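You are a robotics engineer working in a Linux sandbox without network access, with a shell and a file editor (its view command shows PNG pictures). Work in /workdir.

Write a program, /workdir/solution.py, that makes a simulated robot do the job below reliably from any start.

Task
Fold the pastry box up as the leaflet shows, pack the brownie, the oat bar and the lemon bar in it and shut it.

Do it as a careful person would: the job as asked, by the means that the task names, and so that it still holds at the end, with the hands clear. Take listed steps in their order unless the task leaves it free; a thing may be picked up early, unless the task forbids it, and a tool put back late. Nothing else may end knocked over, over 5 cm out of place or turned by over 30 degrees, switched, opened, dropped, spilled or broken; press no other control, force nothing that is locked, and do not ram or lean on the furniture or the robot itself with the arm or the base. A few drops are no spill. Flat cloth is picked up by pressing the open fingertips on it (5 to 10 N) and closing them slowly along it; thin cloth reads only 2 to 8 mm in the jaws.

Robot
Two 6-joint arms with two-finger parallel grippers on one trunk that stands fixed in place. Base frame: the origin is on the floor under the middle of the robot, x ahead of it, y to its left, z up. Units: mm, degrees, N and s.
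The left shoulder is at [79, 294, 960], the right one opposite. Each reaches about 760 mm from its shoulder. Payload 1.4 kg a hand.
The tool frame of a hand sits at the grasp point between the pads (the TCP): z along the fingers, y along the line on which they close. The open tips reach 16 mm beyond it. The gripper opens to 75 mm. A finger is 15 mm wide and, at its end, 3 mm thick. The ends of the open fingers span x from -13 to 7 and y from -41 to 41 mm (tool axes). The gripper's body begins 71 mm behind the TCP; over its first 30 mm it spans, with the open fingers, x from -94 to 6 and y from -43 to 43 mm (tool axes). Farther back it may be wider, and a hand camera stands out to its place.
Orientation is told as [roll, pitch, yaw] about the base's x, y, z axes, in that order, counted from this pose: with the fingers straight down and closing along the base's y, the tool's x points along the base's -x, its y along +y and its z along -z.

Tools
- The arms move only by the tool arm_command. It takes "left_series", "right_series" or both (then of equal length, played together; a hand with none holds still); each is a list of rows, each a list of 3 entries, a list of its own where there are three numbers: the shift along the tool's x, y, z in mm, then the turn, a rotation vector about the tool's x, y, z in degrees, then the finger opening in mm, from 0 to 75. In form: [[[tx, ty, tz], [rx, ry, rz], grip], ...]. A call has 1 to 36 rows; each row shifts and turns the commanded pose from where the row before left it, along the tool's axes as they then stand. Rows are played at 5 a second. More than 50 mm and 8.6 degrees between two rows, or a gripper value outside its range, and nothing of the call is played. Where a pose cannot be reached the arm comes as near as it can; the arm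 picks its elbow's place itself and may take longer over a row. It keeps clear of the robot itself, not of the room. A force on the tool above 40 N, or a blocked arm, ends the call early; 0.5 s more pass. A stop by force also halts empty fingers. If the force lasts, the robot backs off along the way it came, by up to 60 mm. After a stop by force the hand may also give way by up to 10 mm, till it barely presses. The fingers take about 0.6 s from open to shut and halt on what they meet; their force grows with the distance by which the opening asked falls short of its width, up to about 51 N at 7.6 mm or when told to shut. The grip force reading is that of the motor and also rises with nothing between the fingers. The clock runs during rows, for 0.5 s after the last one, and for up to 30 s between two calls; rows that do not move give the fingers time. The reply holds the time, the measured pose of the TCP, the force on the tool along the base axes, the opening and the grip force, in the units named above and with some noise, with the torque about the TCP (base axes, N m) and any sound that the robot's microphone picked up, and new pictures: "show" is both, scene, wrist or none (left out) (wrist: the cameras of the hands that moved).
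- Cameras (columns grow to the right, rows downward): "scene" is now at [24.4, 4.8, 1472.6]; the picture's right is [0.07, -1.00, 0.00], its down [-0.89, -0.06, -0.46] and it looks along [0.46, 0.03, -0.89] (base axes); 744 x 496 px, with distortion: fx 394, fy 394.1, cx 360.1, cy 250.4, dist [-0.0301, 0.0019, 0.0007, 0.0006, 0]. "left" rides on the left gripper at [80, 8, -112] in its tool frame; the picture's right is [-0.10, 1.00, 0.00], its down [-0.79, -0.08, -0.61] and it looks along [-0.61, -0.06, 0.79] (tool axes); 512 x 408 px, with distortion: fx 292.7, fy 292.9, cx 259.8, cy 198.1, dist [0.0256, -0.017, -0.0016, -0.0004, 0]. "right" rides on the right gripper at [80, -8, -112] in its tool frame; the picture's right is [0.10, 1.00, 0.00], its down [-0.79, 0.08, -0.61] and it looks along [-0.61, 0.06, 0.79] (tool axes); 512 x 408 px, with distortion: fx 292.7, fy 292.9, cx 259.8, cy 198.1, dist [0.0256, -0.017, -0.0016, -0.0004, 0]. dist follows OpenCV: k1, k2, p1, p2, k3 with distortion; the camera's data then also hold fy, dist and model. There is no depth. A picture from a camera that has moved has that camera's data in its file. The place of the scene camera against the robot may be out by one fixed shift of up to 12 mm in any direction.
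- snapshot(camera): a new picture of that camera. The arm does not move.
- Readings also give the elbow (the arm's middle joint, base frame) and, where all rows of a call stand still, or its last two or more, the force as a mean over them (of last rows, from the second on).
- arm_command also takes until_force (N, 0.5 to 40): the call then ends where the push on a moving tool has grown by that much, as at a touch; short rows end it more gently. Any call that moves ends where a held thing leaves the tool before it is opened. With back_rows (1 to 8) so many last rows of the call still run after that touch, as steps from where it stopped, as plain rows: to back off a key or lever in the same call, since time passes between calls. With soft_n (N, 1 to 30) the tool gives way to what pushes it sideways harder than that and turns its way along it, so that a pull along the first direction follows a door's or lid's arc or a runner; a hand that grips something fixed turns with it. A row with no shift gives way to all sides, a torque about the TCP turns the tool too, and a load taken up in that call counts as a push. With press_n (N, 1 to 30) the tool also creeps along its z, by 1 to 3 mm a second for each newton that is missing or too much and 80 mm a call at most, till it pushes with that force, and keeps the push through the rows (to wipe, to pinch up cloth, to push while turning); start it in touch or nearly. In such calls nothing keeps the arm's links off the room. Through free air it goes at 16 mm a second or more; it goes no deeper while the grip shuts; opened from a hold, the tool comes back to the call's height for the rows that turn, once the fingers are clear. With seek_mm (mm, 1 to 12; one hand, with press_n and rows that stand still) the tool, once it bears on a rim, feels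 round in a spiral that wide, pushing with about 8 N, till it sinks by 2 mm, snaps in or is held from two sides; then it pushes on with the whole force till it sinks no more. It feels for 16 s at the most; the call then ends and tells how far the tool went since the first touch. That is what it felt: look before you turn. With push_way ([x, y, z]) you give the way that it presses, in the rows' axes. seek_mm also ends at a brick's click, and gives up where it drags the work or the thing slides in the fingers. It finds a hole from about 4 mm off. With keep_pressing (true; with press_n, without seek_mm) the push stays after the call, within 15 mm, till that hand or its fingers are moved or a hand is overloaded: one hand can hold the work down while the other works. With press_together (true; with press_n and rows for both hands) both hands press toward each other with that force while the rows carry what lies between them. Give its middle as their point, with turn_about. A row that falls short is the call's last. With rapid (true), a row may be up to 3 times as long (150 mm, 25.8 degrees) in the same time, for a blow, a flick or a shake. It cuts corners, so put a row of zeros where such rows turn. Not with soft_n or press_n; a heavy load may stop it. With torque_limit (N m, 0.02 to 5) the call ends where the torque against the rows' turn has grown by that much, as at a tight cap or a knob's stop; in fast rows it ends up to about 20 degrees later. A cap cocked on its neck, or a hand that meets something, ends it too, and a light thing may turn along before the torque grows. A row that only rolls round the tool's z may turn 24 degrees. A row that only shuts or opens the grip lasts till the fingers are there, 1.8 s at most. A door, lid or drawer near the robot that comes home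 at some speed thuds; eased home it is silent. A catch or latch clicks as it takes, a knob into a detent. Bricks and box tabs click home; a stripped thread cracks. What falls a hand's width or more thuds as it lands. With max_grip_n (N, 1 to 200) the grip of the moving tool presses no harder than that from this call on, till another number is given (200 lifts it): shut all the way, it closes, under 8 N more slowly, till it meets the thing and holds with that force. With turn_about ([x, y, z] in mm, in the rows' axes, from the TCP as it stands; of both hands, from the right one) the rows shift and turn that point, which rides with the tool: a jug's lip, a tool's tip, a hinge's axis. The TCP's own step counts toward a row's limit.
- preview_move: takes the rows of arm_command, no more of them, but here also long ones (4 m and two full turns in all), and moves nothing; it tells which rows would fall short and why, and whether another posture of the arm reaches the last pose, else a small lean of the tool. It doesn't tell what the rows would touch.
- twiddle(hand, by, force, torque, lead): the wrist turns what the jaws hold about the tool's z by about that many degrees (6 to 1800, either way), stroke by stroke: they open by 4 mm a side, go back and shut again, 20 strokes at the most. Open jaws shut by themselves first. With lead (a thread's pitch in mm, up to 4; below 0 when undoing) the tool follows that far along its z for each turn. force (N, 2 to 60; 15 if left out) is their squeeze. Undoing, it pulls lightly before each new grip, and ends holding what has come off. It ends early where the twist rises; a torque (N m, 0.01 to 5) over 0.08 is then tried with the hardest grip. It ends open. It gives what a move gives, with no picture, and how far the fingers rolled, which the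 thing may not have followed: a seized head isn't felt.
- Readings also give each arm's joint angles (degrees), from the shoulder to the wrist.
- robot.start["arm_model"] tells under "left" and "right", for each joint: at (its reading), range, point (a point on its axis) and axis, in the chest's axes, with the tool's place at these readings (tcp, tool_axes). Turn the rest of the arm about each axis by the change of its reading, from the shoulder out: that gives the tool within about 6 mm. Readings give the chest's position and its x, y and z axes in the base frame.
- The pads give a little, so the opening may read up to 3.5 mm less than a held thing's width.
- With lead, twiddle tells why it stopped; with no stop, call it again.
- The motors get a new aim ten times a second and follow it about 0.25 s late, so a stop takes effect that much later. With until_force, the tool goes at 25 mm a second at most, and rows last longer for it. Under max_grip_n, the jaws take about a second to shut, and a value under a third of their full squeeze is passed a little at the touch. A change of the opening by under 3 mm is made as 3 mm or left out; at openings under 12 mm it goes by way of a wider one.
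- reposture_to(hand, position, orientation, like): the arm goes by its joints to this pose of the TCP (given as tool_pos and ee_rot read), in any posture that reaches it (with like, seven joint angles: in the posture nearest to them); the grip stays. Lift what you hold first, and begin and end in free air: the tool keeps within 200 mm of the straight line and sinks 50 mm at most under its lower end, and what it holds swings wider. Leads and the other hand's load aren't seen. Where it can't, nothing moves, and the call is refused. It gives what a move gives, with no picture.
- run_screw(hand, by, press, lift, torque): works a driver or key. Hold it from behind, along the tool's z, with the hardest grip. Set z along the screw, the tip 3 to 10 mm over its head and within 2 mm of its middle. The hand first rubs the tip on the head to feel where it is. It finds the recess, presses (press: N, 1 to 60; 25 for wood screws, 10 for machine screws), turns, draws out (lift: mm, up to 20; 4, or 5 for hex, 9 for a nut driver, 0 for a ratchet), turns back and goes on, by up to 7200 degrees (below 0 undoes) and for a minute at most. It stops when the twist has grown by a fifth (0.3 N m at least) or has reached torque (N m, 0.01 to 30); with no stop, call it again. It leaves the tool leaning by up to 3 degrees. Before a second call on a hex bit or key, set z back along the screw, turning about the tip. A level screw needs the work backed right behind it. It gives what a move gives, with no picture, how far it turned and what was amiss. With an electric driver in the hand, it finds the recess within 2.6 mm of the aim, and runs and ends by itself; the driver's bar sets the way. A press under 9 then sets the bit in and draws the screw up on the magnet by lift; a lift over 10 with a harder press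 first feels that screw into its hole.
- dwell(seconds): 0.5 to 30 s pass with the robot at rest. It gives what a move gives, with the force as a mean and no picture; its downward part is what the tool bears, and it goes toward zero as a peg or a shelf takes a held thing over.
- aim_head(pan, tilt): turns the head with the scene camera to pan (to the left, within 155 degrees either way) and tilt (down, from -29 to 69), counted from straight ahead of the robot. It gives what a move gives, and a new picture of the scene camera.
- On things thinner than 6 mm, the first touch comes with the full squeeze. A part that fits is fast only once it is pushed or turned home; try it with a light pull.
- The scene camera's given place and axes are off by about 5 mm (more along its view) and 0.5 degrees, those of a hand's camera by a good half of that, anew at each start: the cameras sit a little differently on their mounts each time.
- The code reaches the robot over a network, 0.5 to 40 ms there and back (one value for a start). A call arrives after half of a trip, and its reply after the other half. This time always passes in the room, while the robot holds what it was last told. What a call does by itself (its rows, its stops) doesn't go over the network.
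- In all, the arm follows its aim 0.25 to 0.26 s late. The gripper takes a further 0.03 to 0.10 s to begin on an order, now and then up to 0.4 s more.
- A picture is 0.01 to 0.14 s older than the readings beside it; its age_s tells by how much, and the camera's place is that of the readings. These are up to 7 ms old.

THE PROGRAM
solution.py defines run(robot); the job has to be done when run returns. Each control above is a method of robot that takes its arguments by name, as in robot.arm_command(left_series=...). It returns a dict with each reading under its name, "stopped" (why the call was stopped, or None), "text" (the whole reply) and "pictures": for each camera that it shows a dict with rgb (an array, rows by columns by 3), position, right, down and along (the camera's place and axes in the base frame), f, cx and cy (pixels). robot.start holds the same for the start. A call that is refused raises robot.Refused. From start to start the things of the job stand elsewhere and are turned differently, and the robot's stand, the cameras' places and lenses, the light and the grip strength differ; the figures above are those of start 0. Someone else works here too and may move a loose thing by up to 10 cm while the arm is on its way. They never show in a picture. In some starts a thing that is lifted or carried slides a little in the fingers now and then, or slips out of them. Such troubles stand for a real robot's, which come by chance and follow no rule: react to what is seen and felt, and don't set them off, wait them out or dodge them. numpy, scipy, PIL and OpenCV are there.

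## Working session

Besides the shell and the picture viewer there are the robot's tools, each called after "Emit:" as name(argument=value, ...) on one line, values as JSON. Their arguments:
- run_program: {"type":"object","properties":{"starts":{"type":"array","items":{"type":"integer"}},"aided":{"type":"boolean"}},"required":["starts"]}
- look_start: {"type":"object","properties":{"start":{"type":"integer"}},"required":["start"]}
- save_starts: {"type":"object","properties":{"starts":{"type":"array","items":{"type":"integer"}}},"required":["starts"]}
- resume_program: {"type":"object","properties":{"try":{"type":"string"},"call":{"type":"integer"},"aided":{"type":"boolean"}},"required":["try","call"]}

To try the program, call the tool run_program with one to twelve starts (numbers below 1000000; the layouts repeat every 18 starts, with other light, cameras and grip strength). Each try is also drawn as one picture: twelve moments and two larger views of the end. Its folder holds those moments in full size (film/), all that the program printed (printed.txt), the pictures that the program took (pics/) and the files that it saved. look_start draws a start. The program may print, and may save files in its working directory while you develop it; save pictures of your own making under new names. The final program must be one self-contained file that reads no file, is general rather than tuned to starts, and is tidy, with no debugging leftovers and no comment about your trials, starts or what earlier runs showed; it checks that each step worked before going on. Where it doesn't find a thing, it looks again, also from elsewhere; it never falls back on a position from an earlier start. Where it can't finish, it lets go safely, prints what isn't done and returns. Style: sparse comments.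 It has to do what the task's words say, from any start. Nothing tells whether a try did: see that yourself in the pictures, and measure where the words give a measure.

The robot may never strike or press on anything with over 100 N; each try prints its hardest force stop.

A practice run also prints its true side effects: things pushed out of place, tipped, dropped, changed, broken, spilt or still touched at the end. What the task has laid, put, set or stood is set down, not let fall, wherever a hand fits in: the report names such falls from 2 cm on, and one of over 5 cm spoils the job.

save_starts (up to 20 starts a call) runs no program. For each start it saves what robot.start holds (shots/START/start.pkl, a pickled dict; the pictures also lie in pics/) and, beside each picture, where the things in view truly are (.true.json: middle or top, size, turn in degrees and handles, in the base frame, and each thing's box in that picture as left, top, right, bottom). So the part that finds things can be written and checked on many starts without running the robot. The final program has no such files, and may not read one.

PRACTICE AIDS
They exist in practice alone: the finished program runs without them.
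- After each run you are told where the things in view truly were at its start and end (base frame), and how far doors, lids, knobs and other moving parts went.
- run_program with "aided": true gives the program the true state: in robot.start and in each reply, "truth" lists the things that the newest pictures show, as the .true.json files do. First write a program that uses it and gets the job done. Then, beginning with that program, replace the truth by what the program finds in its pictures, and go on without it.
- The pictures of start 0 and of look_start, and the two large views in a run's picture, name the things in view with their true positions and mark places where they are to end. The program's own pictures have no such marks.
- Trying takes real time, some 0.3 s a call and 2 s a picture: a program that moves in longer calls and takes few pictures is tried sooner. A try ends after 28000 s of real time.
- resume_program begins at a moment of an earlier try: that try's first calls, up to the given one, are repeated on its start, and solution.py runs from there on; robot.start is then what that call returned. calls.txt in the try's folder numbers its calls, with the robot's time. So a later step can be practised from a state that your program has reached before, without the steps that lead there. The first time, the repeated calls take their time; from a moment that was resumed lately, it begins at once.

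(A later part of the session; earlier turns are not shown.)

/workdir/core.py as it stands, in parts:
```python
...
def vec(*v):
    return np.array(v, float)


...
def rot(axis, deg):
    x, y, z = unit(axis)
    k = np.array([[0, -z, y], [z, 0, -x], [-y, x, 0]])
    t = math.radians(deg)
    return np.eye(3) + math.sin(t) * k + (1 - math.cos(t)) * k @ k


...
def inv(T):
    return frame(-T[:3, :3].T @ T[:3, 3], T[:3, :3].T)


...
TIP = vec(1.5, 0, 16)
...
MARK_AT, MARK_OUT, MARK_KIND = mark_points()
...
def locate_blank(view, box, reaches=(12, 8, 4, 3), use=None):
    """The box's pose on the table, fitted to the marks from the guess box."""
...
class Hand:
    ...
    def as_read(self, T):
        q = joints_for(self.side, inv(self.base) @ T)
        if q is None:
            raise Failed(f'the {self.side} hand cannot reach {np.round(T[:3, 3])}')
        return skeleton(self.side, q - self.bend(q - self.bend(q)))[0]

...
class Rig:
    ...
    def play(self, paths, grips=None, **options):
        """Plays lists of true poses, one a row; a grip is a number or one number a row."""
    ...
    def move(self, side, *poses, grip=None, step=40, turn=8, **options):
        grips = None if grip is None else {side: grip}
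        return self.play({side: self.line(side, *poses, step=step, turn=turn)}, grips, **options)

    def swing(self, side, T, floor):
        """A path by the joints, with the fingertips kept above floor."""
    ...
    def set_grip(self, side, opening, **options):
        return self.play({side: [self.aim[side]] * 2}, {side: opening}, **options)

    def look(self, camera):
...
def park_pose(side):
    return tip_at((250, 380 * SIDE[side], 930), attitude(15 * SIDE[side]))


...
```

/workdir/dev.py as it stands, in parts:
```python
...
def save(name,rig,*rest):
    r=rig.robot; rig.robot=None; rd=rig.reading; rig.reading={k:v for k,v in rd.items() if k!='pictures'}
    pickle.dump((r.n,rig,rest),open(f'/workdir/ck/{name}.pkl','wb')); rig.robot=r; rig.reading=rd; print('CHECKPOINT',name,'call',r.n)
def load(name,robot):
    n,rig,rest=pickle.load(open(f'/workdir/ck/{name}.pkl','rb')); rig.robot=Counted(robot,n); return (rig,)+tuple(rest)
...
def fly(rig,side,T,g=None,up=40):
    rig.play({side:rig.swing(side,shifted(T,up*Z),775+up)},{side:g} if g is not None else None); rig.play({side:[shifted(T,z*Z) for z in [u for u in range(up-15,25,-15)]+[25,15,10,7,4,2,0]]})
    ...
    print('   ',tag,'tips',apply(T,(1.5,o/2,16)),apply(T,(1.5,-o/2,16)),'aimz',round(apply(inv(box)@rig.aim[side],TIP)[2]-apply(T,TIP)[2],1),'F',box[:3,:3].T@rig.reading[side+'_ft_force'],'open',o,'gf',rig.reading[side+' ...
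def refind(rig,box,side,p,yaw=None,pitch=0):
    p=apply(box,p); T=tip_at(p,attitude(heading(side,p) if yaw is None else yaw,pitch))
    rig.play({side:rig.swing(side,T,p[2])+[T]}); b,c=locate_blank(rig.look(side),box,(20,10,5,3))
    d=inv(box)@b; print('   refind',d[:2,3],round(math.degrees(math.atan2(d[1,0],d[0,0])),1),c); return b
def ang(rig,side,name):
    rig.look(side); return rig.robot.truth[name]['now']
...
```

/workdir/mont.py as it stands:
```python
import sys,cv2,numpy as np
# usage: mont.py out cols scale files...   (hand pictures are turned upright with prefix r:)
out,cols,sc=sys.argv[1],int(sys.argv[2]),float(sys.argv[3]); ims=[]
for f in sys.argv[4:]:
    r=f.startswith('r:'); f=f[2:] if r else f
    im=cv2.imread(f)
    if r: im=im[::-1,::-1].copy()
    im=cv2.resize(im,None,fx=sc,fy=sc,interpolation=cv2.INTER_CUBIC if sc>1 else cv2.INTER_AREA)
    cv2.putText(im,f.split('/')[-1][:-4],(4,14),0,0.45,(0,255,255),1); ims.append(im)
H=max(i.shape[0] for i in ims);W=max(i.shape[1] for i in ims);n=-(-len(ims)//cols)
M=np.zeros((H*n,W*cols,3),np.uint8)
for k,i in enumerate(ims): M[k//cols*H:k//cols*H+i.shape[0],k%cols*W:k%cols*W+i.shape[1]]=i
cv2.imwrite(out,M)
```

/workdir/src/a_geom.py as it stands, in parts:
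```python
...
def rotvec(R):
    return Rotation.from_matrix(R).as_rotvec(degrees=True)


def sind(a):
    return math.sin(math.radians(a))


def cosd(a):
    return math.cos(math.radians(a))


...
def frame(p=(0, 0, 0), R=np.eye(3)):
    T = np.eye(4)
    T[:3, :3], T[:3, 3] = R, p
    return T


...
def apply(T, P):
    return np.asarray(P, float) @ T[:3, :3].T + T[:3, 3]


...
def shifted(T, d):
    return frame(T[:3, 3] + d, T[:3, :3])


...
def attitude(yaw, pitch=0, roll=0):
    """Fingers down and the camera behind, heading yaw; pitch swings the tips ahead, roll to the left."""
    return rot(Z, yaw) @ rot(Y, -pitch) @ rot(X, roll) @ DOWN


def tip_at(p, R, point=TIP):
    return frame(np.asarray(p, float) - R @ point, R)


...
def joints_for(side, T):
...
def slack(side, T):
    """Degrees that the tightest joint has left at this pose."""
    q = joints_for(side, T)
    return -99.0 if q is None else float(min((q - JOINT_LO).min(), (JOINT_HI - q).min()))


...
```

```bash
cd /workdir
cat >> dev.py <<'E'
def quiet(rig):
    rig.robot.aim_head(pan=150,tilt=-25)
class Crease:
    def __init__(s,name,h,u,reach): s.name,s.h,s.u,s.reach=name,vec(*h,1.5),vec(*u,0),reach; s.a=np.cross(s.u,Z)
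def pinch(rig,box,side,c,A0,roll,yaw,pitch=0,G=12,P=12,rate=1.5):
    pt=toe if pitch>0 else TIP
    def pose(w,phi,press):
        R=rot(c.a,phi); return box@tip_at(c.h-7*c.u+1.5*Z+R@c.u*w/2-press*Z,R@attitude(yaw,pitch),pt)
    w=7+c.reach*cosd(A0)+1.5*sind(A0); phi=-math.degrees(2.5/w)
    fly(rig,side,pose(w,phi,-2),w+8)
    rig.play({side:[pose(w,phi,p) for p in list(range(0,P,2))+[P,P]]})
    rig.play({side:[pose(w,phi,P)]*7},{side:w-25},max_grip_n=G); o=rig.reading[side+'_opening']
    rig.play({side:[pose(w,f,P) for f in np.arange(phi,roll,rate)]})
    print('  pinch',c.name,'from',A0,'w %.1f o %.1f'%(w,o),'top',ang(rig,side,c.name),'o',rig.reading[side+'_opening'],'g',rig.reading[side+'_gripper_force'],end=' ')
    if rig.reading[side+'_gripper_force']>2: rig.play({side:[pose(w,f,P) for f in np.arange(roll,max(roll-35,0),-5)]})
    rig.set_grip(side,75); rig.move(side,rig.aim[side]@frame((0,0,-50)),step=15); rig.move(side,shifted(rig.aim[side],30*Z),step=20)
    A=ang(rig,side,c.name); print('set',A); return A
def squeeze(rig,box,side,c,A0,tops,yaw,pitch=0,low=6):
    pt=toe if pitch>0 else TIP
    def pose(w,phi):
        R=rot(c.a,phi); return box@tip_at(c.h+R@(c.u*(w/2-1.5)+low*Z),R@attitude(yaw,pitch),pt)
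    w=min(75,max(c.reach*cosd(A0),0)+20)
    fly(rig,side,shifted(pose(w-10,0),0*Z),w,up=70)
    for top in tops:
        ws=np.linspace(w-10,3,10); rig.play({side:[pose(x,0) for x in ws]+[pose(3,0)]*3},{side:list(ws)+[0]},max_grip_n=200)
        print('  squeeze',c.name,ang(rig,side,c.name),'o',rig.reading[side+'_opening'],end=' ')
        rig.play({side:[pose(3,f) for f in np.linspace(0,top-90,1+int(abs(top-90)/4))]+[pose(3,top-90)]*2}); print('top',top,ang(rig,side,c.name),end=' ')
        rig.play({side:[pose(3,f) for f in np.linspace(top-90,0,1+int(abs(top-90)/6))]})
        rig.play({side:[pose(x,0) for x in np.linspace(3,w-10,5)]+[pose(w-10,0)]},{side:list(np.linspace(3,w,5))})
        A=ang(rig,side,c.name); print('set',A)
    rig.move(side,shifted(rig.aim[side],70*Z),step=20)
    return A
E
cat > solution.py <<'E'
import sys; sys.path.insert(0,'/workdir')
from dev import *
def run(robot):
    rig,box=load('cal_340_110',robot)
    side='left'
    for s,name,G in ((-1,'left side',10),(1,'right side',8)):
        c=Crease(name,(s*91.3,0),(s,0),55.3); A=0
        for k in range(5):
            box=refind(rig,box,side,(20*s,0,75))
            A=pinch(rig,box,side,c,A,30 if A<2 else 52,-90,G=G if A<2 else 12)
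            if A>38: break
        box=refind(rig,box,side,(20*s,0,75))
        if A>30: squeeze(rig,box,side,c,A,(90,100,110,120,130) if s<0 else (125,),-90)
    box=refind(rig,box,side,(0,0,90))
    rig.play({side:rig.swing(side,park_pose(side),830)})
    save('sides',rig,box); quiet(rig)
E
```

```text
(no output)
```

Emit:
resume_program(try="014_start17", call=40, aided=true)

```text
start 17: the program ran to its end; ended at 309 s after 132 calls; force stops 1, the hardest at 40 N; side effects: none; picture: runs/031_start17/film.png
truly, at the start (base frame, mm): pastry box middle [335.0, 117.0, 741.0], turned 45.0 degrees; brownie middle [464.0, -205.0, 752.0], turned 97.0 degrees; pastry box inside top [334.0, 118.0, 743.0], turned 45.0 degrees; oat bar middle [552.0, -158.0, 751.0], turned 122.0 degrees; lemon bar middle [673.0, -78.0, 750.0], turned -169.0 degrees; pastry box left side middle [250.0, 33.0, 741.0], turned to 0.0 degrees (shut 90.0, open 0.0); pastry box front wall middle [422.0, 28.0, 741.0], turned to -0.0 degrees (shut 90.0, open 0.0); pastry box left front ear middle [336.0, -54.0, 741.0], turned to -0.0 degrees (shut 90.0, open 0.0); pastry box wall top middle [444.0, 6.0, 741.0], turned to -0.0 degrees (shut 90.0, open 0.0); pastry box back wall middle [247.0, 205.0, 741.0], turned to -0.0 degrees (shut 90.0, open 0.0); pastry box right side middle [420.0, 200.0, 741.0], turned to 0.0 degrees (shut 90.0, open 0.0); pastry box left back ear middle [164.0, 120.0, 741.0], turned to 0.0 degrees (shut 90.0, open 0.0); pastry box inner wall middle [465.0, -15.0, 741.0], turned to -0.0 degrees (shut 90.0, open 0.0); pastry box right front ear middle [506.0, 113.0, 741.0], turned to -0.0 degrees (shut 90.0, open 0.0); pastry box right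 back ear middle [333.0, 287.0, 741.0], turned to 0.0 degrees (shut 90.0, open 0.0); pastry box lid middle [164.0, 290.0, 741.0], turned to 0.0 degrees (shut 90.0, open 0.0)
truly, at the end (base frame, mm): pastry box middle [333.0, 166.0, 741.0], turned 52.0 degrees; brownie middle [464.0, -205.0, 752.0], turned 97.0 degrees; pastry box inside top [331.0, 167.0, 743.0], turned 52.0 degrees; oat bar middle [552.0, -158.0, 751.0], turned 122.0 degrees; lemon bar middle [673.0, -78.0, 750.0], turned -169.0 degrees; pastry box right back ear middle [310.0, 335.0, 742.0], turned to 0.0 degrees (shut 90.0, open 0.0); box leaflet middle [488.0, 371.0, 873.0], turned -45.0 degrees; pastry box right side middle [407.0, 259.0, 742.0], turned to 1.5 degrees (shut 90.0, open 0.0); pastry box left side middle [259.0, 72.0, 745.0], turned to 7.0 degrees (shut 90.0, open 0.0); pastry box right front ear middle [503.0, 183.0, 742.0], turned to -0.1 degrees (shut 90.0, open 0.0); pastry box front wall middle [430.0, 89.0, 742.0], turned to 0.0 degrees (shut 90.0, open 0.0); pastry box wall top middle [454.0, 70.0, 742.0], turned to -0.0 degrees (shut 90.0, open 0.0); pastry box left front ear middle [355.0, -3.0, 745.0], turned to 0.1 degrees (shut 90.0, open 0.0)
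truly, parts that move: pastry box left side turns from 90 (shut) to 0 (open) degrees: 0 at the start, 0 to 9.5 on the way, 7 at the end; pastry box front wall turns from 90 (shut) to 0 (open) degrees: -0 at the start, -0 to 0.2 on the way, 0 at the end; pastry box left front ear turns from 90 (shut) to 0 (open) degrees: -0 at the start, -0 to 0.1 on the way, 0.1 at the end; pastry box wall top turns from 90 (shut) to 0 (open) degrees: -0 at the start, -0 to -0 on the way, -0 at the end; pastry box back wall turns from 90 (shut) to 0 (open) degrees: -0 at the start, -0 to 0.2 on the way, 0 at the end; pastry box right side turns from 90 (shut) to 0 (open) degrees: 0 at the start, 0 to 1.5 on the way, 1.5 at the end; pastry box left back ear turns from 90 (shut) to 0 (open) degrees: 0 at the start, 0 to 0.1 on the way, 0.1 at the end; pastry box inner wall turns from 90 (shut) to 0 (open) degrees: -0 at the start, -0 to -0 on the way, -0 at the end
   refind [ 0.5 -0.5] 0.1 270
  pinch left side from 0 w 62.3 o 64.3 top 3.1 o 38.1 g 0.0 set 3.1
   refind [-3.8 -0.3] -0.3 154
  pinch left side from 3.1 w 62.3 o 64.0 top 5.2 o 36.8 g 0.0 set 5.2
   refind [1.8 3.8] 1.2 159
  pinch left side from 5.2 w 62.2 o 63.7 top 9.3 o 35.8 g 0.1 set 9.5
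   refind [-4.9  8.8] 3.6 33
  pinch left side from 9.5 w 61.8 o 42.6 top 0.6 o 37.1 g 0.0 set 7.0
   refind [-0.8  5.4] 2.2 37
  pinch left side from 7.0 w 62.1 o 41.0 top 0.7 o 37.4 g 0.1 set 6.8
   refind [8.2 5.8] 2.4 27
   refind [14.  -0.4] 0.2 90
  pinch right side from 0 w 62.3 o 67.8 top 0.2 o 36.2 g 0.0 set 0.2
   refind [8.3 2.2] -0.5 174
  pinch right side from 0.2 w 62.3 o 66.6 top 0.0 o 38.1 g 0.1 set 0.0
   refind [3.8 1.5] -0.1 180
  pinch right side from 0.0 w 62.3 o 69.8 top 0.1 o 38.4 g 0.2 set 0.1
   refind [3.2 1.2] -0.6 189
  [149] stopped stopped in row 21 (left hand): the force on the tool passed its limit at 40 N (the readings are from after the stop); the commanded pose is now the measured one
  pinch right side from 0.1 w 62.3 o 66.9 top 1.2 o 38.7 g 0.1 set 1.2
   refind [3.4 1.5] -0.2 183
  pinch right side from 1.2 w 62.3 o 61.8 top 1.5 o 36.8 g 0.2 set 1.5
   refind [4.2 1.1] -0.9 191
   refind [-1.   0.6] -0.1 178
CHECKPOINT sides call 171
```

```bash
cd /workdir && python3 - <<'E'
s=open('dev.py').read()
i=s.index('def pinch(rig'); j=s.index('def squeeze(')
s=s[:i]+'''def pinch(rig,box,side,c,top,yaw,pitch=0,G=12,P=10,rate=2,at=3,every=10):
    pt=toe if pitch>0 else TIP
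    w=c.reach-at; phi=-math.degrees(2.5/w)
    def pose(th,press):
        R=rot(c.a,th); S=rot(c.a,th+phi); return box@tip_at(c.h+R@(at*c.u+1.5*Z)+S@c.u*w/2-press*Z,S@attitude(yaw,pitch),pt)
    fly(rig,side,pose(0,-2),w+7)
    rig.play({side:[pose(0,p) for p in list(range(0,P,2))+[P,P]]})
    rig.play({side:[pose(0,P)]*7},{side:w-15},max_grip_n=G); last=0
    print('  pinch',c.name,G,P,at,pitch,'Fz',rig.reading[side+'_ft_force'][2],end=': ')
    for th in list(range(0,top,every))+[top]:
        if th: rig.play({side:[pose(f,P) for f in np.arange(last+rate,th+0.1,rate)]})
        last=th; o=rig.reading[side+'_opening']; T=inv(box)@rig.pose(side); pi=min((apply(T,pt+k*Y*o/2)-c.h)@c.u for k in (1,-1))
        print('%d %.1f o%.1f in%.1f g%.0f'%(th,ang(rig,side,c.name),o,pi,rig.reading[side+'_gripper_force']),end=' | ')
        if rig.reading[side+'_gripper_force']<2: break
    else: rig.play({side:[pose(f,P) for f in np.arange(top,max(top-30,0),-5)]})
    rig.set_grip(side,w+12); rig.move(side,rig.aim[side]@frame((0,0,-50)),step=15); rig.move(side,shifted(rig.aim[side],30*Z),step=20)
    A=ang(rig,side,c.name); print('set',A); return A
'''+s[j:]
s=s.replace("def refind(rig,box,side,p,yaw=None,pitch=0):","def refind(rig,box,side,p,yaw=None,pitch=0,use=None):").replace("b,c=locate_blank(rig.look(side),box,(20,10,5,3))","b,c=locate_blank(rig.look(side),box,(20,10,5,3),use)")
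s+='''
def flat_marks(*up):
    use=np.ones(len(MARK_AT),bool)
    for s in up: use&=~((MARK_AT[:,0]*s>90)&(abs(MARK_AT[:,1])<156))
    return use
'''
open('dev.py','w').write(s)
E
cat > solution.py <<'E'
import sys; sys.path.insert(0,'/workdir')
from dev import *
def run(robot):
    rig,box=load('cal_340_110',robot)
    side='left'; up=[]
    for s,name,G,every in ((-1,'left side',12,10),(1,'right side',12,56)):
        c=Crease(name,(s*91.3,0),(s,0),55.3)
        box=refind(rig,box,side,(0,0,130),use=flat_marks(*up))
        A=pinch(rig,box,side,c,56,-90,G=G,every=every); up.append(s)
    box=refind(rig,box,side,(0,0,130),use=flat_marks(*up))
    save('sides1',rig,box); quiet(rig)
E
```

```text
(no output)
```

Emit:
resume_program(try="014_start17", call=40, aided=true)

```text
start 17: the program ran to its end; ended at 111 s after 31 calls; force stops 0; side effects: none; picture: runs/032_start17/film.png
truly, at the start (base frame, mm): pastry box middle [335.0, 117.0, 741.0], turned 45.0 degrees; brownie middle [464.0, -205.0, 752.0], turned 97.0 degrees; pastry box inside top [334.0, 118.0, 743.0], turned 45.0 degrees; oat bar middle [552.0, -158.0, 751.0], turned 122.0 degrees; lemon bar middle [673.0, -78.0, 750.0], turned -169.0 degrees; pastry box left side middle [250.0, 33.0, 741.0], turned to 0.0 degrees (shut 90.0, open 0.0); pastry box front wall middle [422.0, 28.0, 741.0], turned to -0.0 degrees (shut 90.0, open 0.0); pastry box left front ear middle [336.0, -54.0, 741.0], turned to -0.0 degrees (shut 90.0, open 0.0); pastry box wall top middle [444.0, 6.0, 741.0], turned to -0.0 degrees (shut 90.0, open 0.0); pastry box back wall middle [247.0, 205.0, 741.0], turned to -0.0 degrees (shut 90.0, open 0.0); pastry box right side middle [420.0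, 200.0, 741.0], turned to 0.0 degrees (shut 90.0, open 0.0); pastry box left back ear middle [164.0, 120.0, 741.0], turned to 0.0 degrees (shut 90.0, open 0.0); pastry box inner wall middle [465.0, -15.0, 741.0], turned to -0.0 degrees (shut 90.0, open 0.0); pastry box right front ear middle [506.0, 113.0, 741.0], turned to -0.0 degrees (shut 90.0, open 0.0); pastry box right back ear middle [333.0, 287.0, 741.0], turned to 0.0 degrees (shut 90.0, open 0.0); pastry box lid middle [164.0, 290.0, 741.0], turned to 0.0 degrees (shut 90.0, open 0.0)
truly, at the end (base frame, mm): pastry box middle [325.0, 113.0, 742.0], turned 44.0 degrees; brownie middle [464.0, -205.0, 752.0], turned 97.0 degrees; pastry box inside top [324.0, 114.0, 743.0], turned 44.0 degrees; oat bar middle [552.0, -158.0, 751.0], turned 122.0 degrees; lemon bar middle [673.0, -78.0, 750.0], turned -169.0 degrees; pastry box right side middle [411.0, 195.0, 742.0], turned to 0.0 degrees (shut 90.0, open 0.0); pastry box front wall middle [411.0, 23.0, 742.0], turned to 0.0 degrees (shut 90.0, open 0.0); pastry box left side middle [239.0, 30.0, 743.0], turned to 2.2 degrees (shut 90.0, open 0.0); pastry box wall top middle [432.0, 0.0, 742.0], turned to -0.0 degrees (shut 90.0, open 0.0); pastry box right front ear middle [496.0, 106.0, 742.0], turned to 0.0 degrees (shut 90.0, open 0.0); pastry box left front ear middle [324.0, -58.0, 743.0], turned to 0.0 degrees (shut 90.0, open 0.0); pastry box inner wall middle [453.0, -21.0, 742.0], turned to -0.0 degrees (shut 90.0, open 0.0); box leaflet middle [479.0, 364.0, 873.0], turned -48.0 degrees; lid middle [754.0, 139.0, 856.0], turned -45.0 degrees; takeaway cup middle [753.0, 138.0, 796.0], turned -45.0 degrees
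truly, parts that move: pastry box left side turns from 90 (shut) to 0 (open) degrees: 0 at the start, 0 to 9.7 on the way, 2.2 at the end; pastry box front wall turns from 90 (shut) to 0 (open) degrees: -0 at the start, -0 to -0 on the way, 0 at the end; pastry box left front ear turns from 90 (shut) to 0 (open) degrees: -0 at the start, -0 to -0 on the way, 0 at the end; pastry box wall top turns from 90 (shut) to 0 (open) degrees: -0 at the start, -0 to -0 on the way, -0 at the end; pastry box back wall turns from 90 (shut) to 0 (open) degrees: -0 at the start, -0 to -0 on the way, -0 at the end; pastry box right side turns from 90 (shut) to 0 (open) degrees: 0 at the start, 0 to 0 on the way, 0 at the end; pastry box left back ear turns from 90 (shut) to 0 (open) degrees: 0 at the start, 0 to 0 on the way, 0 at the end; pastry box inner wall turns from 90 (shut) to 0 (open) degrees: -0 at the start, -0 to -0 on the way, -0 at the end
   refind [ 0.3 -0.1] 0.1 292
  pinch left side 12 10 3 0 Fz 20.8: 0 -0.0 o54.1 in3.5 g9 | 10 9.7 o53.4 in2.9 g15 | 20 2.2 o37.4 in9.2 g0 | set 2.2
   refind [-0.4  0.2] 0.6 164
  pinch right side 12 10 3 0 Fz 17.5: 0 0.0 o52.8 in2.7 g11 | 56 0.0 o38.1 in7.2 g0 | set 0.0
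   refind [-8.5  3.6] -1.5 71
CHECKPOINT sides1 call 70
```

```bash
cd /workdir && cat > solution.py <<'E'
import sys; sys.path.insert(0,'/workdir')
from dev import *
def run(robot):
    rig,box=load('cal_340_110',robot)
    side='left'; up=[]
    T=box@tip_at((0,0,3),attitude(-90))
    fly(rig,side,shifted(T,2*Z),70)
    for P,o in ((5,60),(10,50),(15,40)):
        rig.play({side:[shifted(T,-d*Z) for d in (P-4,P-2,P,P,P)]})
        rig.set_grip(side,o); r=rig.robot.dwell(seconds=1); print('P',P,r[side+'_ft_force'],'asked',o,'o',r[side+'_opening'],'g',r[side+'_gripper_force'])
    rig.move(side,shifted(T,30*Z),step=5)
    for s,name,G,P,pitch in ((-1,'left side',20,15,0),(1,'right side',18,14,20)):
        c=Crease(name,(s*91.3,0),(s,0),55.3)
        box=refind(rig,box,side,(0,0,130),use=flat_marks(*up))
        A=pinch(rig,box,side,c,56,-90,pitch,G=G,P=P,every=3,rate=1,at=1.5); up.append(s)
    box=refind(rig,box,side,(0,0,130),use=flat_marks(*up))
    save('sides1',rig,box)
E
```

```text
(no output)
```

Emit:
resume_program(try="014_start17", call=40, aided=true)

```text
start 17: the program ran to its end; ended at 130 s after 58 calls; force stops 0; side effects: none; picture: runs/033_start17/film.png
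truly, at the start (base frame, mm): pastry box middle [335.0, 117.0, 741.0], turned 45.0 degrees; brownie middle [464.0, -205.0, 752.0], turned 97.0 degrees; pastry box inside top [334.0, 118.0, 743.0], turned 45.0 degrees; oat bar middle [552.0, -158.0, 751.0], turned 122.0 degrees; lemon bar middle [673.0, -78.0, 750.0], turned -169.0 degrees; pastry box left side middle [250.0, 33.0, 741.0], turned to 0.0 degrees (shut 90.0, open 0.0); pastry box front wall middle [422.0, 28.0, 741.0], turned to -0.0 degrees (shut 90.0, open 0.0); pastry box left front ear middle [336.0, -54.0, 741.0], turned to -0.0 degrees (shut 90.0, open 0.0); pastry box wall top middle [444.0, 6.0, 741.0], turned to -0.0 degrees (shut 90.0, open 0.0); pastry box back wall middle [247.0, 205.0, 741.0], turned to -0.0 degrees (shut 90.0, open 0.0); pastry box right side middle [420.0, 200.0, 741.0], turned to 0.0 degrees (shut 90.0, open 0.0); pastry box left back ear middle [164.0, 120.0, 741.0], turned to 0.0 degrees (shut 90.0, open 0.0); pastry box inner wall middle [465.0, -15.0, 741.0], turned to -0.0 degrees (shut 90.0, open 0.0); pastry box right front ear middle [506.0, 113.0, 741.0], turned to -0.0 degrees (shut 90.0, open 0.0); pastry box right back ear middle [333.0, 287.0, 741.0], turned to 0.0 degrees (shut 90.0, open 0.0); pastry box lid middle [164.0, 290.0, 741.0], turned to 0.0 degrees (shut 90.0, open 0.0)
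truly, at the end (base frame, mm): pastry box middle [334.0, 119.0, 742.0], turned 46.0 degrees; brownie middle [464.0, -205.0, 752.0], turned 97.0 degrees; pastry box inside top [333.0, 120.0, 743.0], turned 46.0 degrees; oat bar middle [552.0, -158.0, 751.0], turned 122.0 degrees; lemon bar middle [673.0, -78.0, 750.0], turned -169.0 degrees; pastry box left side middle [252.0, 33.0, 743.0], turned to 4.0 degrees (shut 90.0, open 0.0); pastry box right side middle [416.0, 205.0, 742.0], turned to 0.0 degrees (shut 90.0, open 0.0); pastry box back wall middle [244.0, 205.0, 741.0], turned to -0.0 degrees (shut 90.0, open 0.0); pastry box front wall middle [424.0, 33.0, 742.0], turned to 0.0 degrees (shut 90.0, open 0.0); pastry box wall top middle [446.0, 12.0, 742.0], turned to 0.0 degrees (shut 90.0, open 0.0); pastry box left back ear middle [163.0, 118.0, 743.0], turned to 0.0 degrees (shut 90.0, open 0.0); pastry box left front ear middle [340.0, -52.0, 743.0], turned to 0.0 degrees (shut 90.0, open 0.0); pastry box right back ear middle [328.0, 290.0, 742.0], turned to 0.0 degrees (shut 90.0, open 0.0); pastry box right front ear middle [505.0, 120.0, 742.0], turned to 0.2 degrees (shut 90.0, open 0.0); pastry box inner wall middle [468.0, -9.0, 742.0], turned to 0.0 degrees (shut 90.0, open 0.0); pastry box lid middle [158.0, 287.0, 741.0], turned to 0.0 degrees (shut 90.0, open 0.0)
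truly, parts that move: pastry box left side turns from 90 (shut) to 0 (open) degrees: 0 at the start, 0 to 21.2 on the way, 4 at the end; pastry box front wall turns from 90 (shut) to 0 (open) degrees: -0 at the start, -0 to 0.1 on the way, 0 at the end; pastry box left front ear turns from 90 (shut) to 0 (open) degrees: -0 at the start, -0 to -0 on the way, 0 at the end; pastry box wall top turns from 90 (shut) to 0 (open) degrees: -0 at the start, -0 to -0 on the way, 0 at the end; pastry box back wall turns from 90 (shut) to 0 (open) degrees: -0 at the start, -0 to -0 on the way, -0 at the end; pastry box right side turns from 90 (shut) to 0 (open) degrees: 0 at the start, 0 to 4.8 on the way, 0 at the end; pastry box left back ear turns from 90 (shut) to 0 (open) degrees: 0 at the start, 0 to 0 on the way, 0 at the end; pastry box inner wall turns from 90 (shut) to 0 (open) degrees: -0 at the start, -0 to -0 on the way, 0 at the end
P 5 [-0.4, -0.4, 12.1] asked 60 o 60.2 g 2.0
P 10 [2.1, -1.2, 22.7] asked 50 o 50.9 g 4.4
P 15 [-0.2, -2.0, 28.9] asked 40 o 41.0 g 5.8
   refind [0.8 0.1] 0.4 272
  pinch left side 20 15 1.5 0 Fz 28.6: 0 0.0 o51.8 in4.0 g20 | 3 2.6 o51.5 in4.3 g19 | 6 5.7 o51.5 in4.3 g19 | 9 8.7 o51.5 in4.3 g19 | 12 11.5 o51.5 in4.5 g18 | 15 14.6 o51.5 in4.4 g18 | 18 17.9 o51.5 in5.1 g18 | 21 21.2 o51.5 in5.7 g18 |   [74] stopped stopped in row 3 (left hand): the held thing left the tool; the commanded pose is now the measured one
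24 3.9 o38.7 in11.6 g0 | set 4.0
   refind [-0.3  3. ] 1.3 165
  pinch right side 18 14 1.5 20 Fz 29.9: 0 0.0 o48.3 in5.9 g14 | 3 2.5 o48.3 in6.0 g14 | 6 4.8 o48.3 in5.9 g16 | 9 -0.0 o39.0 in7.4 g0 | set 0.0
   refind [ 2.  -0.5] -0.2 72
CHECKPOINT sides1 call 98
```

```bash
cd /workdir && python3 - <<'E'
s=open('dev.py').read()
i=s.index('def pinch(rig'); j=s.index('def squeeze(')
s=s[:i]+'''def pinch(rig,box,side,c,top,yaw,pitch=0,G=14,P=12,rate=2,at=1.5,every=10,twist=0,A0=0):
    pt=toe
    w=c.reach*cosd(A0)-at; phi=-math.degrees(2.5/w)
    def pose(th,press):
        R=rot(c.a,th); S=rot(c.a,th+phi); p=np.interp(th,(3,13),(pitch,pitch+twist))
        return box@tip_at(c.h+R@(at*c.u+1.5*Z)+S@c.u*w/2-press*Z,S@attitude(yaw,p),pt)
    fly(rig,side,pose(0,-2),w+9)
    rig.play({side:[pose(0,p) for p in list(range(0,P,2))+[P,P]]})
    rig.play({side:[pose(0,P)]*7},{side:w-15},max_grip_n=G); last=0
    print('  pinch',c.name,G,P,at,pitch,'Fz',rig.reading[side+'_ft_force'][2],end=': ')
    for th in list(range(0,top,every))+[top]:
        if th: rig.play({side:[pose(f,P) for f in np.arange(last+0.5,th+0.1,0.5) if f%rate==0 or (twist and 3<f<13)]})
        last=th; o=rig.reading[side+'_opening']; T=inv(box)@rig.pose(side); pi=min((apply(T,pt+k*Y*o/2)-c.h)@c.u for k in (1,-1))
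        print('%d %.1f o%.1f in%.1f g%.0f'%(th,ang(rig,side,c.name),o,pi,rig.reading[side+'_gripper_force']),end=' | ')
        if rig.reading[side+'_gripper_force']<2: break
    else: rig.play({side:[pose(f,P) for f in np.arange(top,max(top-30,13 if twist else 4),-3)]})
    rig.set_grip(side,w+14); rig.move(side,rig.aim[side]@frame((0,0,-50)),step=15); rig.move(side,shifted(rig.aim[side],30*Z),step=20)
    A=ang(rig,side,c.name); print('set',A); return A
'''+s[j:]
open('dev.py','w').write(s)
E
cat > solution.py <<'E'
import sys; sys.path.insert(0,'/workdir')
from dev import *
def run(robot):
    rig,box=load('cal_340_110',robot)
    side='left'; up=[]
    c=Crease('left side',(-91.3,0),(-1,0),55.3)
    box=refind(rig,box,side,(0,0,130),use=flat_marks(*up))
    A=pinch(rig,box,side,c,56,-90,twist=28,every=8); up.append(-1)
    c=Crease('right side',(91.3,0),(1,0),55.3); A=0
    for top in (18,52):
        box=refind(rig,box,side,(0,0,130),use=flat_marks(*up))
        A=pinch(rig,box,side,c,top,-90,every=6 if top<20 else 8,A0=A)
    box=refind(rig,box,side,(0,0,130),use=flat_marks(1,-1))
    save('sides1',rig,box)
E
```

```text
(no output)
```

Emit:
resume_program(try="014_start17", call=40, aided=true)

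```text
start 17: the program ran to its end; ended at 113 s after 41 calls; force stops 0; side effects: none; picture: runs/034_start17/film.png
truly, at the start (base frame, mm): pastry box middle [335.0, 117.0, 741.0], turned 45.0 degrees; brownie middle [464.0, -205.0, 752.0], turned 97.0 degrees; pastry box inside top [334.0, 118.0, 743.0], turned 45.0 degrees; oat bar middle [552.0, -158.0, 751.0], turned 122.0 degrees; lemon bar middle [673.0, -78.0, 750.0], turned -169.0 degrees; pastry box left side middle [250.0, 33.0, 741.0], turned to 0.0 degrees (shut 90.0, open 0.0); pastry box front wall middle [422.0, 28.0, 741.0], turned to -0.0 degrees (shut 90.0, open 0.0); pastry box left front ear middle [336.0, -54.0, 741.0], turned to -0.0 degrees (shut 90.0, open 0.0); pastry box wall top middle [444.0, 6.0, 741.0], turned to -0.0 degrees (shut 90.0, open 0.0); pastry box back wall middle [247.0, 205.0, 741.0], turned to -0.0 degrees (shut 90.0, open 0.0); pastry box right side middle [420.0, 200.0, 741.0], turned to 0.0 degrees (shut 90.0, open 0.0); pastry box left back ear middle [164.0, 120.0, 741.0], turned to 0.0 degrees (shut 90.0, open 0.0); pastry box inner wall middle [465.0, -15.0, 741.0], turned to -0.0 degrees (shut 90.0, open 0.0); pastry box right front ear middle [506.0, 113.0, 741.0], turned to -0.0 degrees (shut 90.0, open 0.0); pastry box right back ear middle [333.0, 287.0, 741.0], turned to 0.0 degrees (shut 90.0, open 0.0); pastry box lid middle [164.0, 290.0, 741.0], turned to 0.0 degrees (shut 90.0, open 0.0)
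truly, at the end (base frame, mm): pastry box middle [334.0, 116.0, 742.0], turned 45.0 degrees; brownie middle [464.0, -205.0, 752.0], turned 97.0 degrees; pastry box inside top [333.0, 117.0, 743.0], turned 45.0 degrees; oat bar middle [552.0, -158.0, 751.0], turned 122.0 degrees; lemon bar middle [673.0, -78.0, 750.0], turned -169.0 degrees; pastry box right side middle [419.0, 200.0, 742.0], turned to 0.0 degrees (shut 90.0, open 0.0); pastry box right front ear middle [505.0, 113.0, 742.0], turned to 0.0 degrees (shut 90.0, open 0.0); pastry box front wall middle [421.0, 28.0, 742.0], turned to 0.0 degrees (shut 90.0, open 0.0); pastry box wall top middle [443.0, 6.0, 742.0], turned to -0.0 degrees (shut 90.0, open 0.0); box leaflet middle [479.0, 364.0, 873.0], turned -48.0 degrees; pastry box inner wall middle [465.0, -16.0, 742.0], turned to -0.0 degrees (shut 90.0, open 0.0); pastry box right back ear middle [333.0, 287.0, 742.0], turned to 0.0 degrees (shut 90.0, open 0.0); pastry box back wall middle [247.0, 205.0, 741.0], turned to -0.0 degrees (shut 90.0, open 0.0); pastry box left side middle [249.0, 33.0, 742.0], turned to 0.0 degrees (shut 90.0, open 0.0); pastry box left front ear middle [336.0, -55.0, 742.0], turned to 0.0 degrees (shut 90.0, open 0.0); lid middle [754.0, 139.0, 856.0], turned -45.0 degrees
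truly, parts that move: pastry box left side turns from 90 (shut) to 0 (open) degrees: 0 at the start, 0 to 9.5 on the way, 0 at the end; pastry box front wall turns from 90 (shut) to 0 (open) degrees: -0 at the start, -0 to -0 on the way, 0 at the end; pastry box left front ear turns from 90 (shut) to 0 (open) degrees: -0 at the start, -0 to -0 on the way, 0 at the end; pastry box wall top turns from 90 (shut) to 0 (open) degrees: -0 at the start, -0 to -0 on the way, -0 at the end; pastry box back wall turns from 90 (shut) to 0 (open) degrees: -0 at the start, -0 to -0 on the way, -0 at the end; pastry box right side turns from 90 (shut) to 0 (open) degrees: 0 at the start, 0 to 0 on the way, 0 at the end; pastry box left back ear turns from 90 (shut) to 0 (open) degrees: 0 at the start, 0 to 0 on the way, 0 at the end; pastry box inner wall turns from 90 (shut) to 0 (open) degrees: -0 at the start, -0 to -0 on the way, -0 at the end
   refind [0.7 0.1] 0.2 291
  pinch left side 14 12 1.5 0 Fz 24.9: 0 -0.0 o55.0 in2.1 g9 | 8 7.5 o54.4 in2.0 g13 | 16 9.5 o54.4 in2.2 g14 | 24 0.0 o41.3 in5.5 g0 | set 0.0
   refind [-0.8  1.6] -0.1 164
  pinch right side 14 12 1.5 0 Fz 0.7: 0 0.0 o39.7 in6.3 g0 | set 0.0
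   refind [ 0.8 -0.1] 0.0 166
  pinch right side 14 12 1.5 0 Fz 0.7: 0 0.0 o39.4 in11.5 g0 | set 0.0
   refind [-1.3 -0.5] -0.2 56
CHECKPOINT sides1 call 81
```

```bash
cd /workdir && sed -n 1,200p runs/034_start17/calls.txt | sed -n 50,66p | cut -c1-220; python3 - <<'E'
from dev import *
n,rig,(box,)=pickle.load(open('ck/cal_340_110.pkl','rb'))
c=Crease('left side',(-91.3,0),(-1,0),55.3); w=53.8
for th in (0,4,8,12,16,24,40,56):
    p=np.interp(th,(3,13),(0,28)); S=rot(c.a,th-2.7)
    T=box@tip_at(c.h+S@c.u*w/2,S@attitude(-90,p),toe)
    print(th,joints_for('left',T),slack('left',T),joints_for('left',rig.hands['left'].as_read(T)))
import pickle
s=pickle.load(open('shots/17/start.pkl','rb')); print([ (j['range']) for j in s['arm_model']['left']['joints']] if 'joints' in s['arm_model']['left'] else s['arm_model']['left'])
E
```

```text
50 80.3 s arm_command
51 80.3 s snapshot
52 82.2 s arm_command
53 82.2 s snapshot
54 83.3 s arm_command
55 84.7 s arm_command
56 85.6 s arm_command
57 85.6 s snapshot
58 88.1 s arm_command
59 88.1 s snapshot
60 89.5 s arm_command
61 91.4 s arm_command
62 93.6 s arm_command
63 96.7 s arm_command
64 96.7 s snapshot
65 97.8 s arm_command
66 99.2 s arm_command
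0 [ 54.2  41.4 102.2  36.8  92.7   8.9] 51.21021400890616 [ 53.7  39.9 105.2  35.8  91.9  12.5]
4 [ 52.5  38.3 106.7  32.   89.1   7.3] 56.02045490464607 [ 52.   36.8 109.6  31.   88.2  10.8]
8 [ 51.   29.5 121.7  14.3  86.3   6.9] 53.28646385018686 [ 50.4  28.1 124.3  13.4  85.4  10.4]
12 [ 49.3  23.1 135.5  -4.6  83.3   7.6] 39.49940971047502 [ 48.6  21.8 137.9  -5.5  82.3  11.1]
16 [ 46.9  22.1 138.9 -10.   79.1   7.8] 36.07888064256463 [ 46.1  20.9 141.3 -10.8  78.   11.2]
24 [ 41.9  23.1 138.9 -10.6  69.6   7.2] 36.137458923517926 [ 40.9  22.  141.1 -11.3  68.5  10.5]
40 [ 32.5  28.3 136.7 -10.7  51.3   6. ] 38.32810606028457 [ 31.4  27.4 138.7 -11.   50.1   9. ]
56 [ 25.   36.8 131.9  -9.   34.2   4.8] 32.23631744614257 [ 23.8  36.2 133.6  -8.3  33.1   7.1]
{'at': [35.25, 23.27, 0.0, 82.79, 73.74, 90.22, 35.07], 'range': [[-148.0, 173.0], [-88.0, 118.0], [0.0, 0.0], [2.0, 175.0], [-88.0, 88.0], [2.0, 178.0], [-118.0, 118.0]], 'point': [[60.0, 300.0, -40.9], [76.3, 288.4, 0.0], [76.3, 288.4, 0.0], [161.5, 228.2, 242.5], [367.3, 82.8, 232.4], [399.8, 59.9, 158.6], [367.7, 82.7, 123.1]], 'axis': [[0.0, 0.0, -1.0], [0.5771, 0.8167, 0.0], [0.0, 0.0, 0.0], [0.5771, 0.8167, 0.0], [0.5771, 0.8167, 0.0], [0.8167, -0.5771, 0.0035], [-0.0051, -0.0011, 1.0]], 'slides': [False, False, False, False, False, False, False], 'tcp': [324.4, 83.0, -8.1], 'tool_axes': [[-1.0, 0.003, -0.0051], [0.003, 1.0, 0.0011], [0.0051, 0.0011, -1.0]]}
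```

```bash
cd /workdir && grep -rh "allow" runs/*/printed.txt | sort | uniq -c | sort -rn | head -5 | cut -c1-420; grep -rh "TEXT" runs/*/printed.txt | cut -c8-300 | sort | uniq -c | sort -rn | head; python3 mont.py v/a.png 3 0.55 runs/034_start17/film/0[2-7]*.png
```

```text
      1 left joints allow a turn about the tool's z of: [120.0, -120.0]
```

View /workdir/v/a.png

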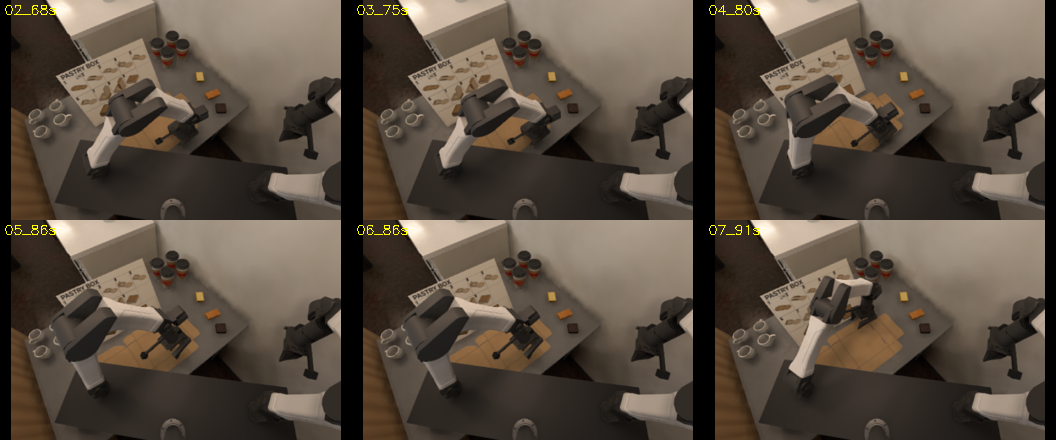

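```bash
cd /workdir && cat >> dev.py <<'E'
def preview(rig,side,poses):
    last=rig.hands[side].command; rows=[]
    for T in poses:
        C=rig.hands[side].as_read(T); d=inv(last)@C; rows.append([d[:3,3].tolist(),rotvec(d[:3,:3]).tolist(),rig.hands[side].grip]); last=C
    return rig.robot.r.preview_move(**{side+'_series':rows})
E
cat > solution.py <<'E'
import sys; sys.path.insert(0,'/workdir')
from dev import *
def run(robot):
    rig,box=load('cal_340_110',robot)
    side='left'; up=[]
    c=Crease('right side',(91.3,0),(1,0),55.3)
    box=refind(rig,box,side,(0,0,130),use=flat_marks(*up))
    A=pinch(rig,box,side,c,56,-90,twist=28,every=8); up.append(1)
    c=Crease('left side',(-91.3,0),(-1,0),55.3); A=0
    for top in (18,52):
        box=refind(rig,box,side,(0,0,130),use=flat_marks(*up))
        A=pinch(rig,box,side,c,top,-90,every=6 if top<20 else 8,A0=A)
    box=refind(rig,box,side,(0,0,130),use=flat_marks(1,-1))
    save('sides1',rig,box)
    r=preview(rig,side,[box@tip_at((-118,0,0),attitude(-90,p),toe) for p in (0,10,20,28)]); print(r.keys(),r['text'])
E
```

```text
(no output)
```

Emit:
resume_program(try="014_start17", call=40, aided=true)

```text
start 17: the program ran to its end; ended at 141 s after 62 calls; force stops 0; side effects: none; picture: runs/035_start17/film.png
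truly, at the start (base frame, mm): pastry box middle [335.0, 117.0, 741.0], turned 45.0 degrees; brownie middle [464.0, -205.0, 752.0], turned 97.0 degrees; pastry box inside top [334.0, 118.0, 743.0], turned 45.0 degrees; oat bar middle [552.0, -158.0, 751.0], turned 122.0 degrees; lemon bar middle [673.0, -78.0, 750.0], turned -169.0 degrees; pastry box left side middle [250.0, 33.0, 741.0], turned to 0.0 degrees (shut 90.0, open 0.0); pastry box front wall middle [422.0, 28.0, 741.0], turned to -0.0 degrees (shut 90.0, open 0.0); pastry box left front ear middle [336.0, -54.0, 741.0], turned to -0.0 degrees (shut 90.0, open 0.0); pastry box wall top middle [444.0, 6.0, 741.0], turned to -0.0 degrees (shut 90.0, open 0.0); pastry box back wall middle [247.0, 205.0, 741.0], turned to -0.0 degrees (shut 90.0, open 0.0); pastry box right side middle [420.0, 200.0, 741.0], turned to 0.0 degrees (shut 90.0, open 0.0); pastry box left back ear middle [164.0, 120.0, 741.0], turned to 0.0 degrees (shut 90.0, open 0.0); pastry box inner wall middle [465.0, -15.0, 741.0], turned to -0.0 degrees (shut 90.0, open 0.0); pastry box right front ear middle [506.0, 113.0, 741.0], turned to -0.0 degrees (shut 90.0, open 0.0); pastry box right back ear middle [333.0, 287.0, 741.0], turned to 0.0 degrees (shut 90.0, open 0.0); pastry box lid middle [164.0, 290.0, 741.0], turned to 0.0 degrees (shut 90.0, open 0.0)
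truly, at the end (base frame, mm): pastry box middle [329.0, 115.0, 742.0], turned 47.0 degrees; brownie middle [464.0, -205.0, 752.0], turned 97.0 degrees; pastry box inside top [328.0, 116.0, 743.0], turned 47.0 degrees; oat bar middle [552.0, -158.0, 751.0], turned 122.0 degrees; lemon bar middle [673.0, -78.0, 750.0], turned -169.0 degrees; pastry box right side middle [410.0, 202.0, 742.0], turned to 0.0 degrees (shut 90.0, open 0.0); pastry box left side middle [250.0, 30.0, 755.0], turned to 28.4 degrees (shut 90.0, open 0.0); pastry box front wall middle [420.0, 30.0, 742.0], turned to 0.0 degrees (shut 90.0, open 0.0); pastry box back wall middle [238.0, 199.0, 741.0], turned to -0.0 degrees (shut 90.0, open 0.0); pastry box wall top middle [442.0, 9.0, 742.0], turned to -0.0 degrees (shut 90.0, open 0.0); pastry box right front ear middle [500.0, 118.0, 742.0], turned to 0.0 degrees (shut 90.0, open 0.0); pastry box left front ear middle [340.0, -54.0, 755.0], turned to 0.0 degrees (shut 90.0, open 0.0); pastry box right back ear middle [320.0, 285.0, 742.0], turned to 0.1 degrees (shut 90.0, open 0.0); pastry box inner wall middle [465.0, -12.0, 742.0], turned to -0.0 degrees (shut 90.0, open 0.0); box leaflet middle [479.0, 364.0, 873.0], turned -48.0 degrees; pastry box lid middle [150.0, 280.0, 741.0], turned to 0.0 degrees (shut 90.0, open 0.0)
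truly, parts that move: pastry box left side turns from 90 (shut) to 0 (open) degrees: 0 at the start, 0 to 60.1 on the way, 28.4 at the end; pastry box front wall turns from 90 (shut) to 0 (open) degrees: -0 at the start, -0 to 0.1 on the way, 0 at the end; pastry box left front ear turns from 90 (shut) to 0 (open) degrees: -0 at the start, -0 to -0 on the way, 0 at the end; pastry box wall top turns from 90 (shut) to 0 (open) degrees: -0 at the start, -0 to -0 on the way, -0 at the end; pastry box back wall turns from 90 (shut) to 0 (open) degrees: -0 at the start, -0 to -0 on the way, -0 at the end; pastry box right side turns from 90 (shut) to 0 (open) degrees: 0 at the start, 0 to 7.8 on the way, 0 at the end; pastry box left back ear turns from 90 (shut) to 0 (open) degrees: 0 at the start, 0 to 0 on the way, 0 at the end; pastry box inner wall turns from 90 (shut) to 0 (open) degrees: -0 at the start, -0 to -0 on the way, -0 at the end
   refind [ 0.6 -0.3] 0.2 291
  pinch right side 14 12 1.5 0 Fz 20.1: 0 -0.0 o56.0 in-0.2 g14 | 8 7.8 o55.7 in-1.0 g12 | 16 0.0 o39.4 in3.2 g0 | set 0.0
   refind [ 1.4 -1. ] -0.0 177
  pinch left side 14 12 1.5 0 Fz 25.4: 0 0.0 o55.0 in1.1 g8 | 6 5.5 o54.7 in1.5 g14 | 12 12.3 o54.4 in1.9 g13 | 18 18.6 o54.1 in2.1 g12 | set 5.6
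   refind [-4.  -0.7] 0.5 119
  pinch left side 14 12 1.5 0 Fz 25.3: 0 5.5 o54.4 in0.4 g9 | 8 13.3 o54.1 in0.0 g13 | 16 21.7 o53.8 in0.8 g12 | 24 30.6 o51.8 in3.9 g12 | 32 39.0 o51.8 in3.9 g12 | 40 47.5 o51.5 in4.6 g11 | 48 56.2 o51.2 in6.3 g9 | 52 60.1 o50.9 in6.1 g9 | set 28.4
   refind [-2.6  3.8] 1.7 71
CHECKPOINT sides1 call 101
dict_keys(['stopped', 'text', 'left hand would fall short', 'truth', 'pictures']) left hand would fall short: row 3, 4 (row 3: the arm would meet the robot's body; short by 2.0 mm and 8.0 degrees; no clear posture reaches the last pose from here; it does with the tool turned by [-2.0, 14.0, -6.0] degrees about the base axes)
```

```bash
cd /workdir
python3 - <<'E'
s=open('/workdir/dev.py').read()
s=s.replace("for top in tops:\n        ws","for top,secs in tops:\n        ws").replace("print('top',top,ang(rig,side,c.name),end=' ')","secs and rig.robot.dwell(seconds=secs); print('top',top,secs,ang(rig,side,c.name),end=' ')")
open('/workdir/dev.py','w').write(s)
E
cat > solution.py <<'E'
import sys; sys.path.insert(0,'/workdir')
from dev import *
def run(robot):
    rig,box=load('sides1',robot)
    side='left'
    c=Crease('left side',(-91.3,0),(-1,0),55.3)
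    A=pinch(rig,box,side,c,52,-90,every=26,A0=28.4)
    box=refind(rig,box,side,(0,0,130),use=flat_marks(-1))
    squeeze(rig,box,side,c,A,((90,0),(90,10),(90,30),(100,0),(110,0),(120,0),(120,15),(130,0)),-90)
    box=refind(rig,box,side,(0,0,130),use=flat_marks(-1))
    save('side1up',rig,box)
E
```

```text
(no output)
```

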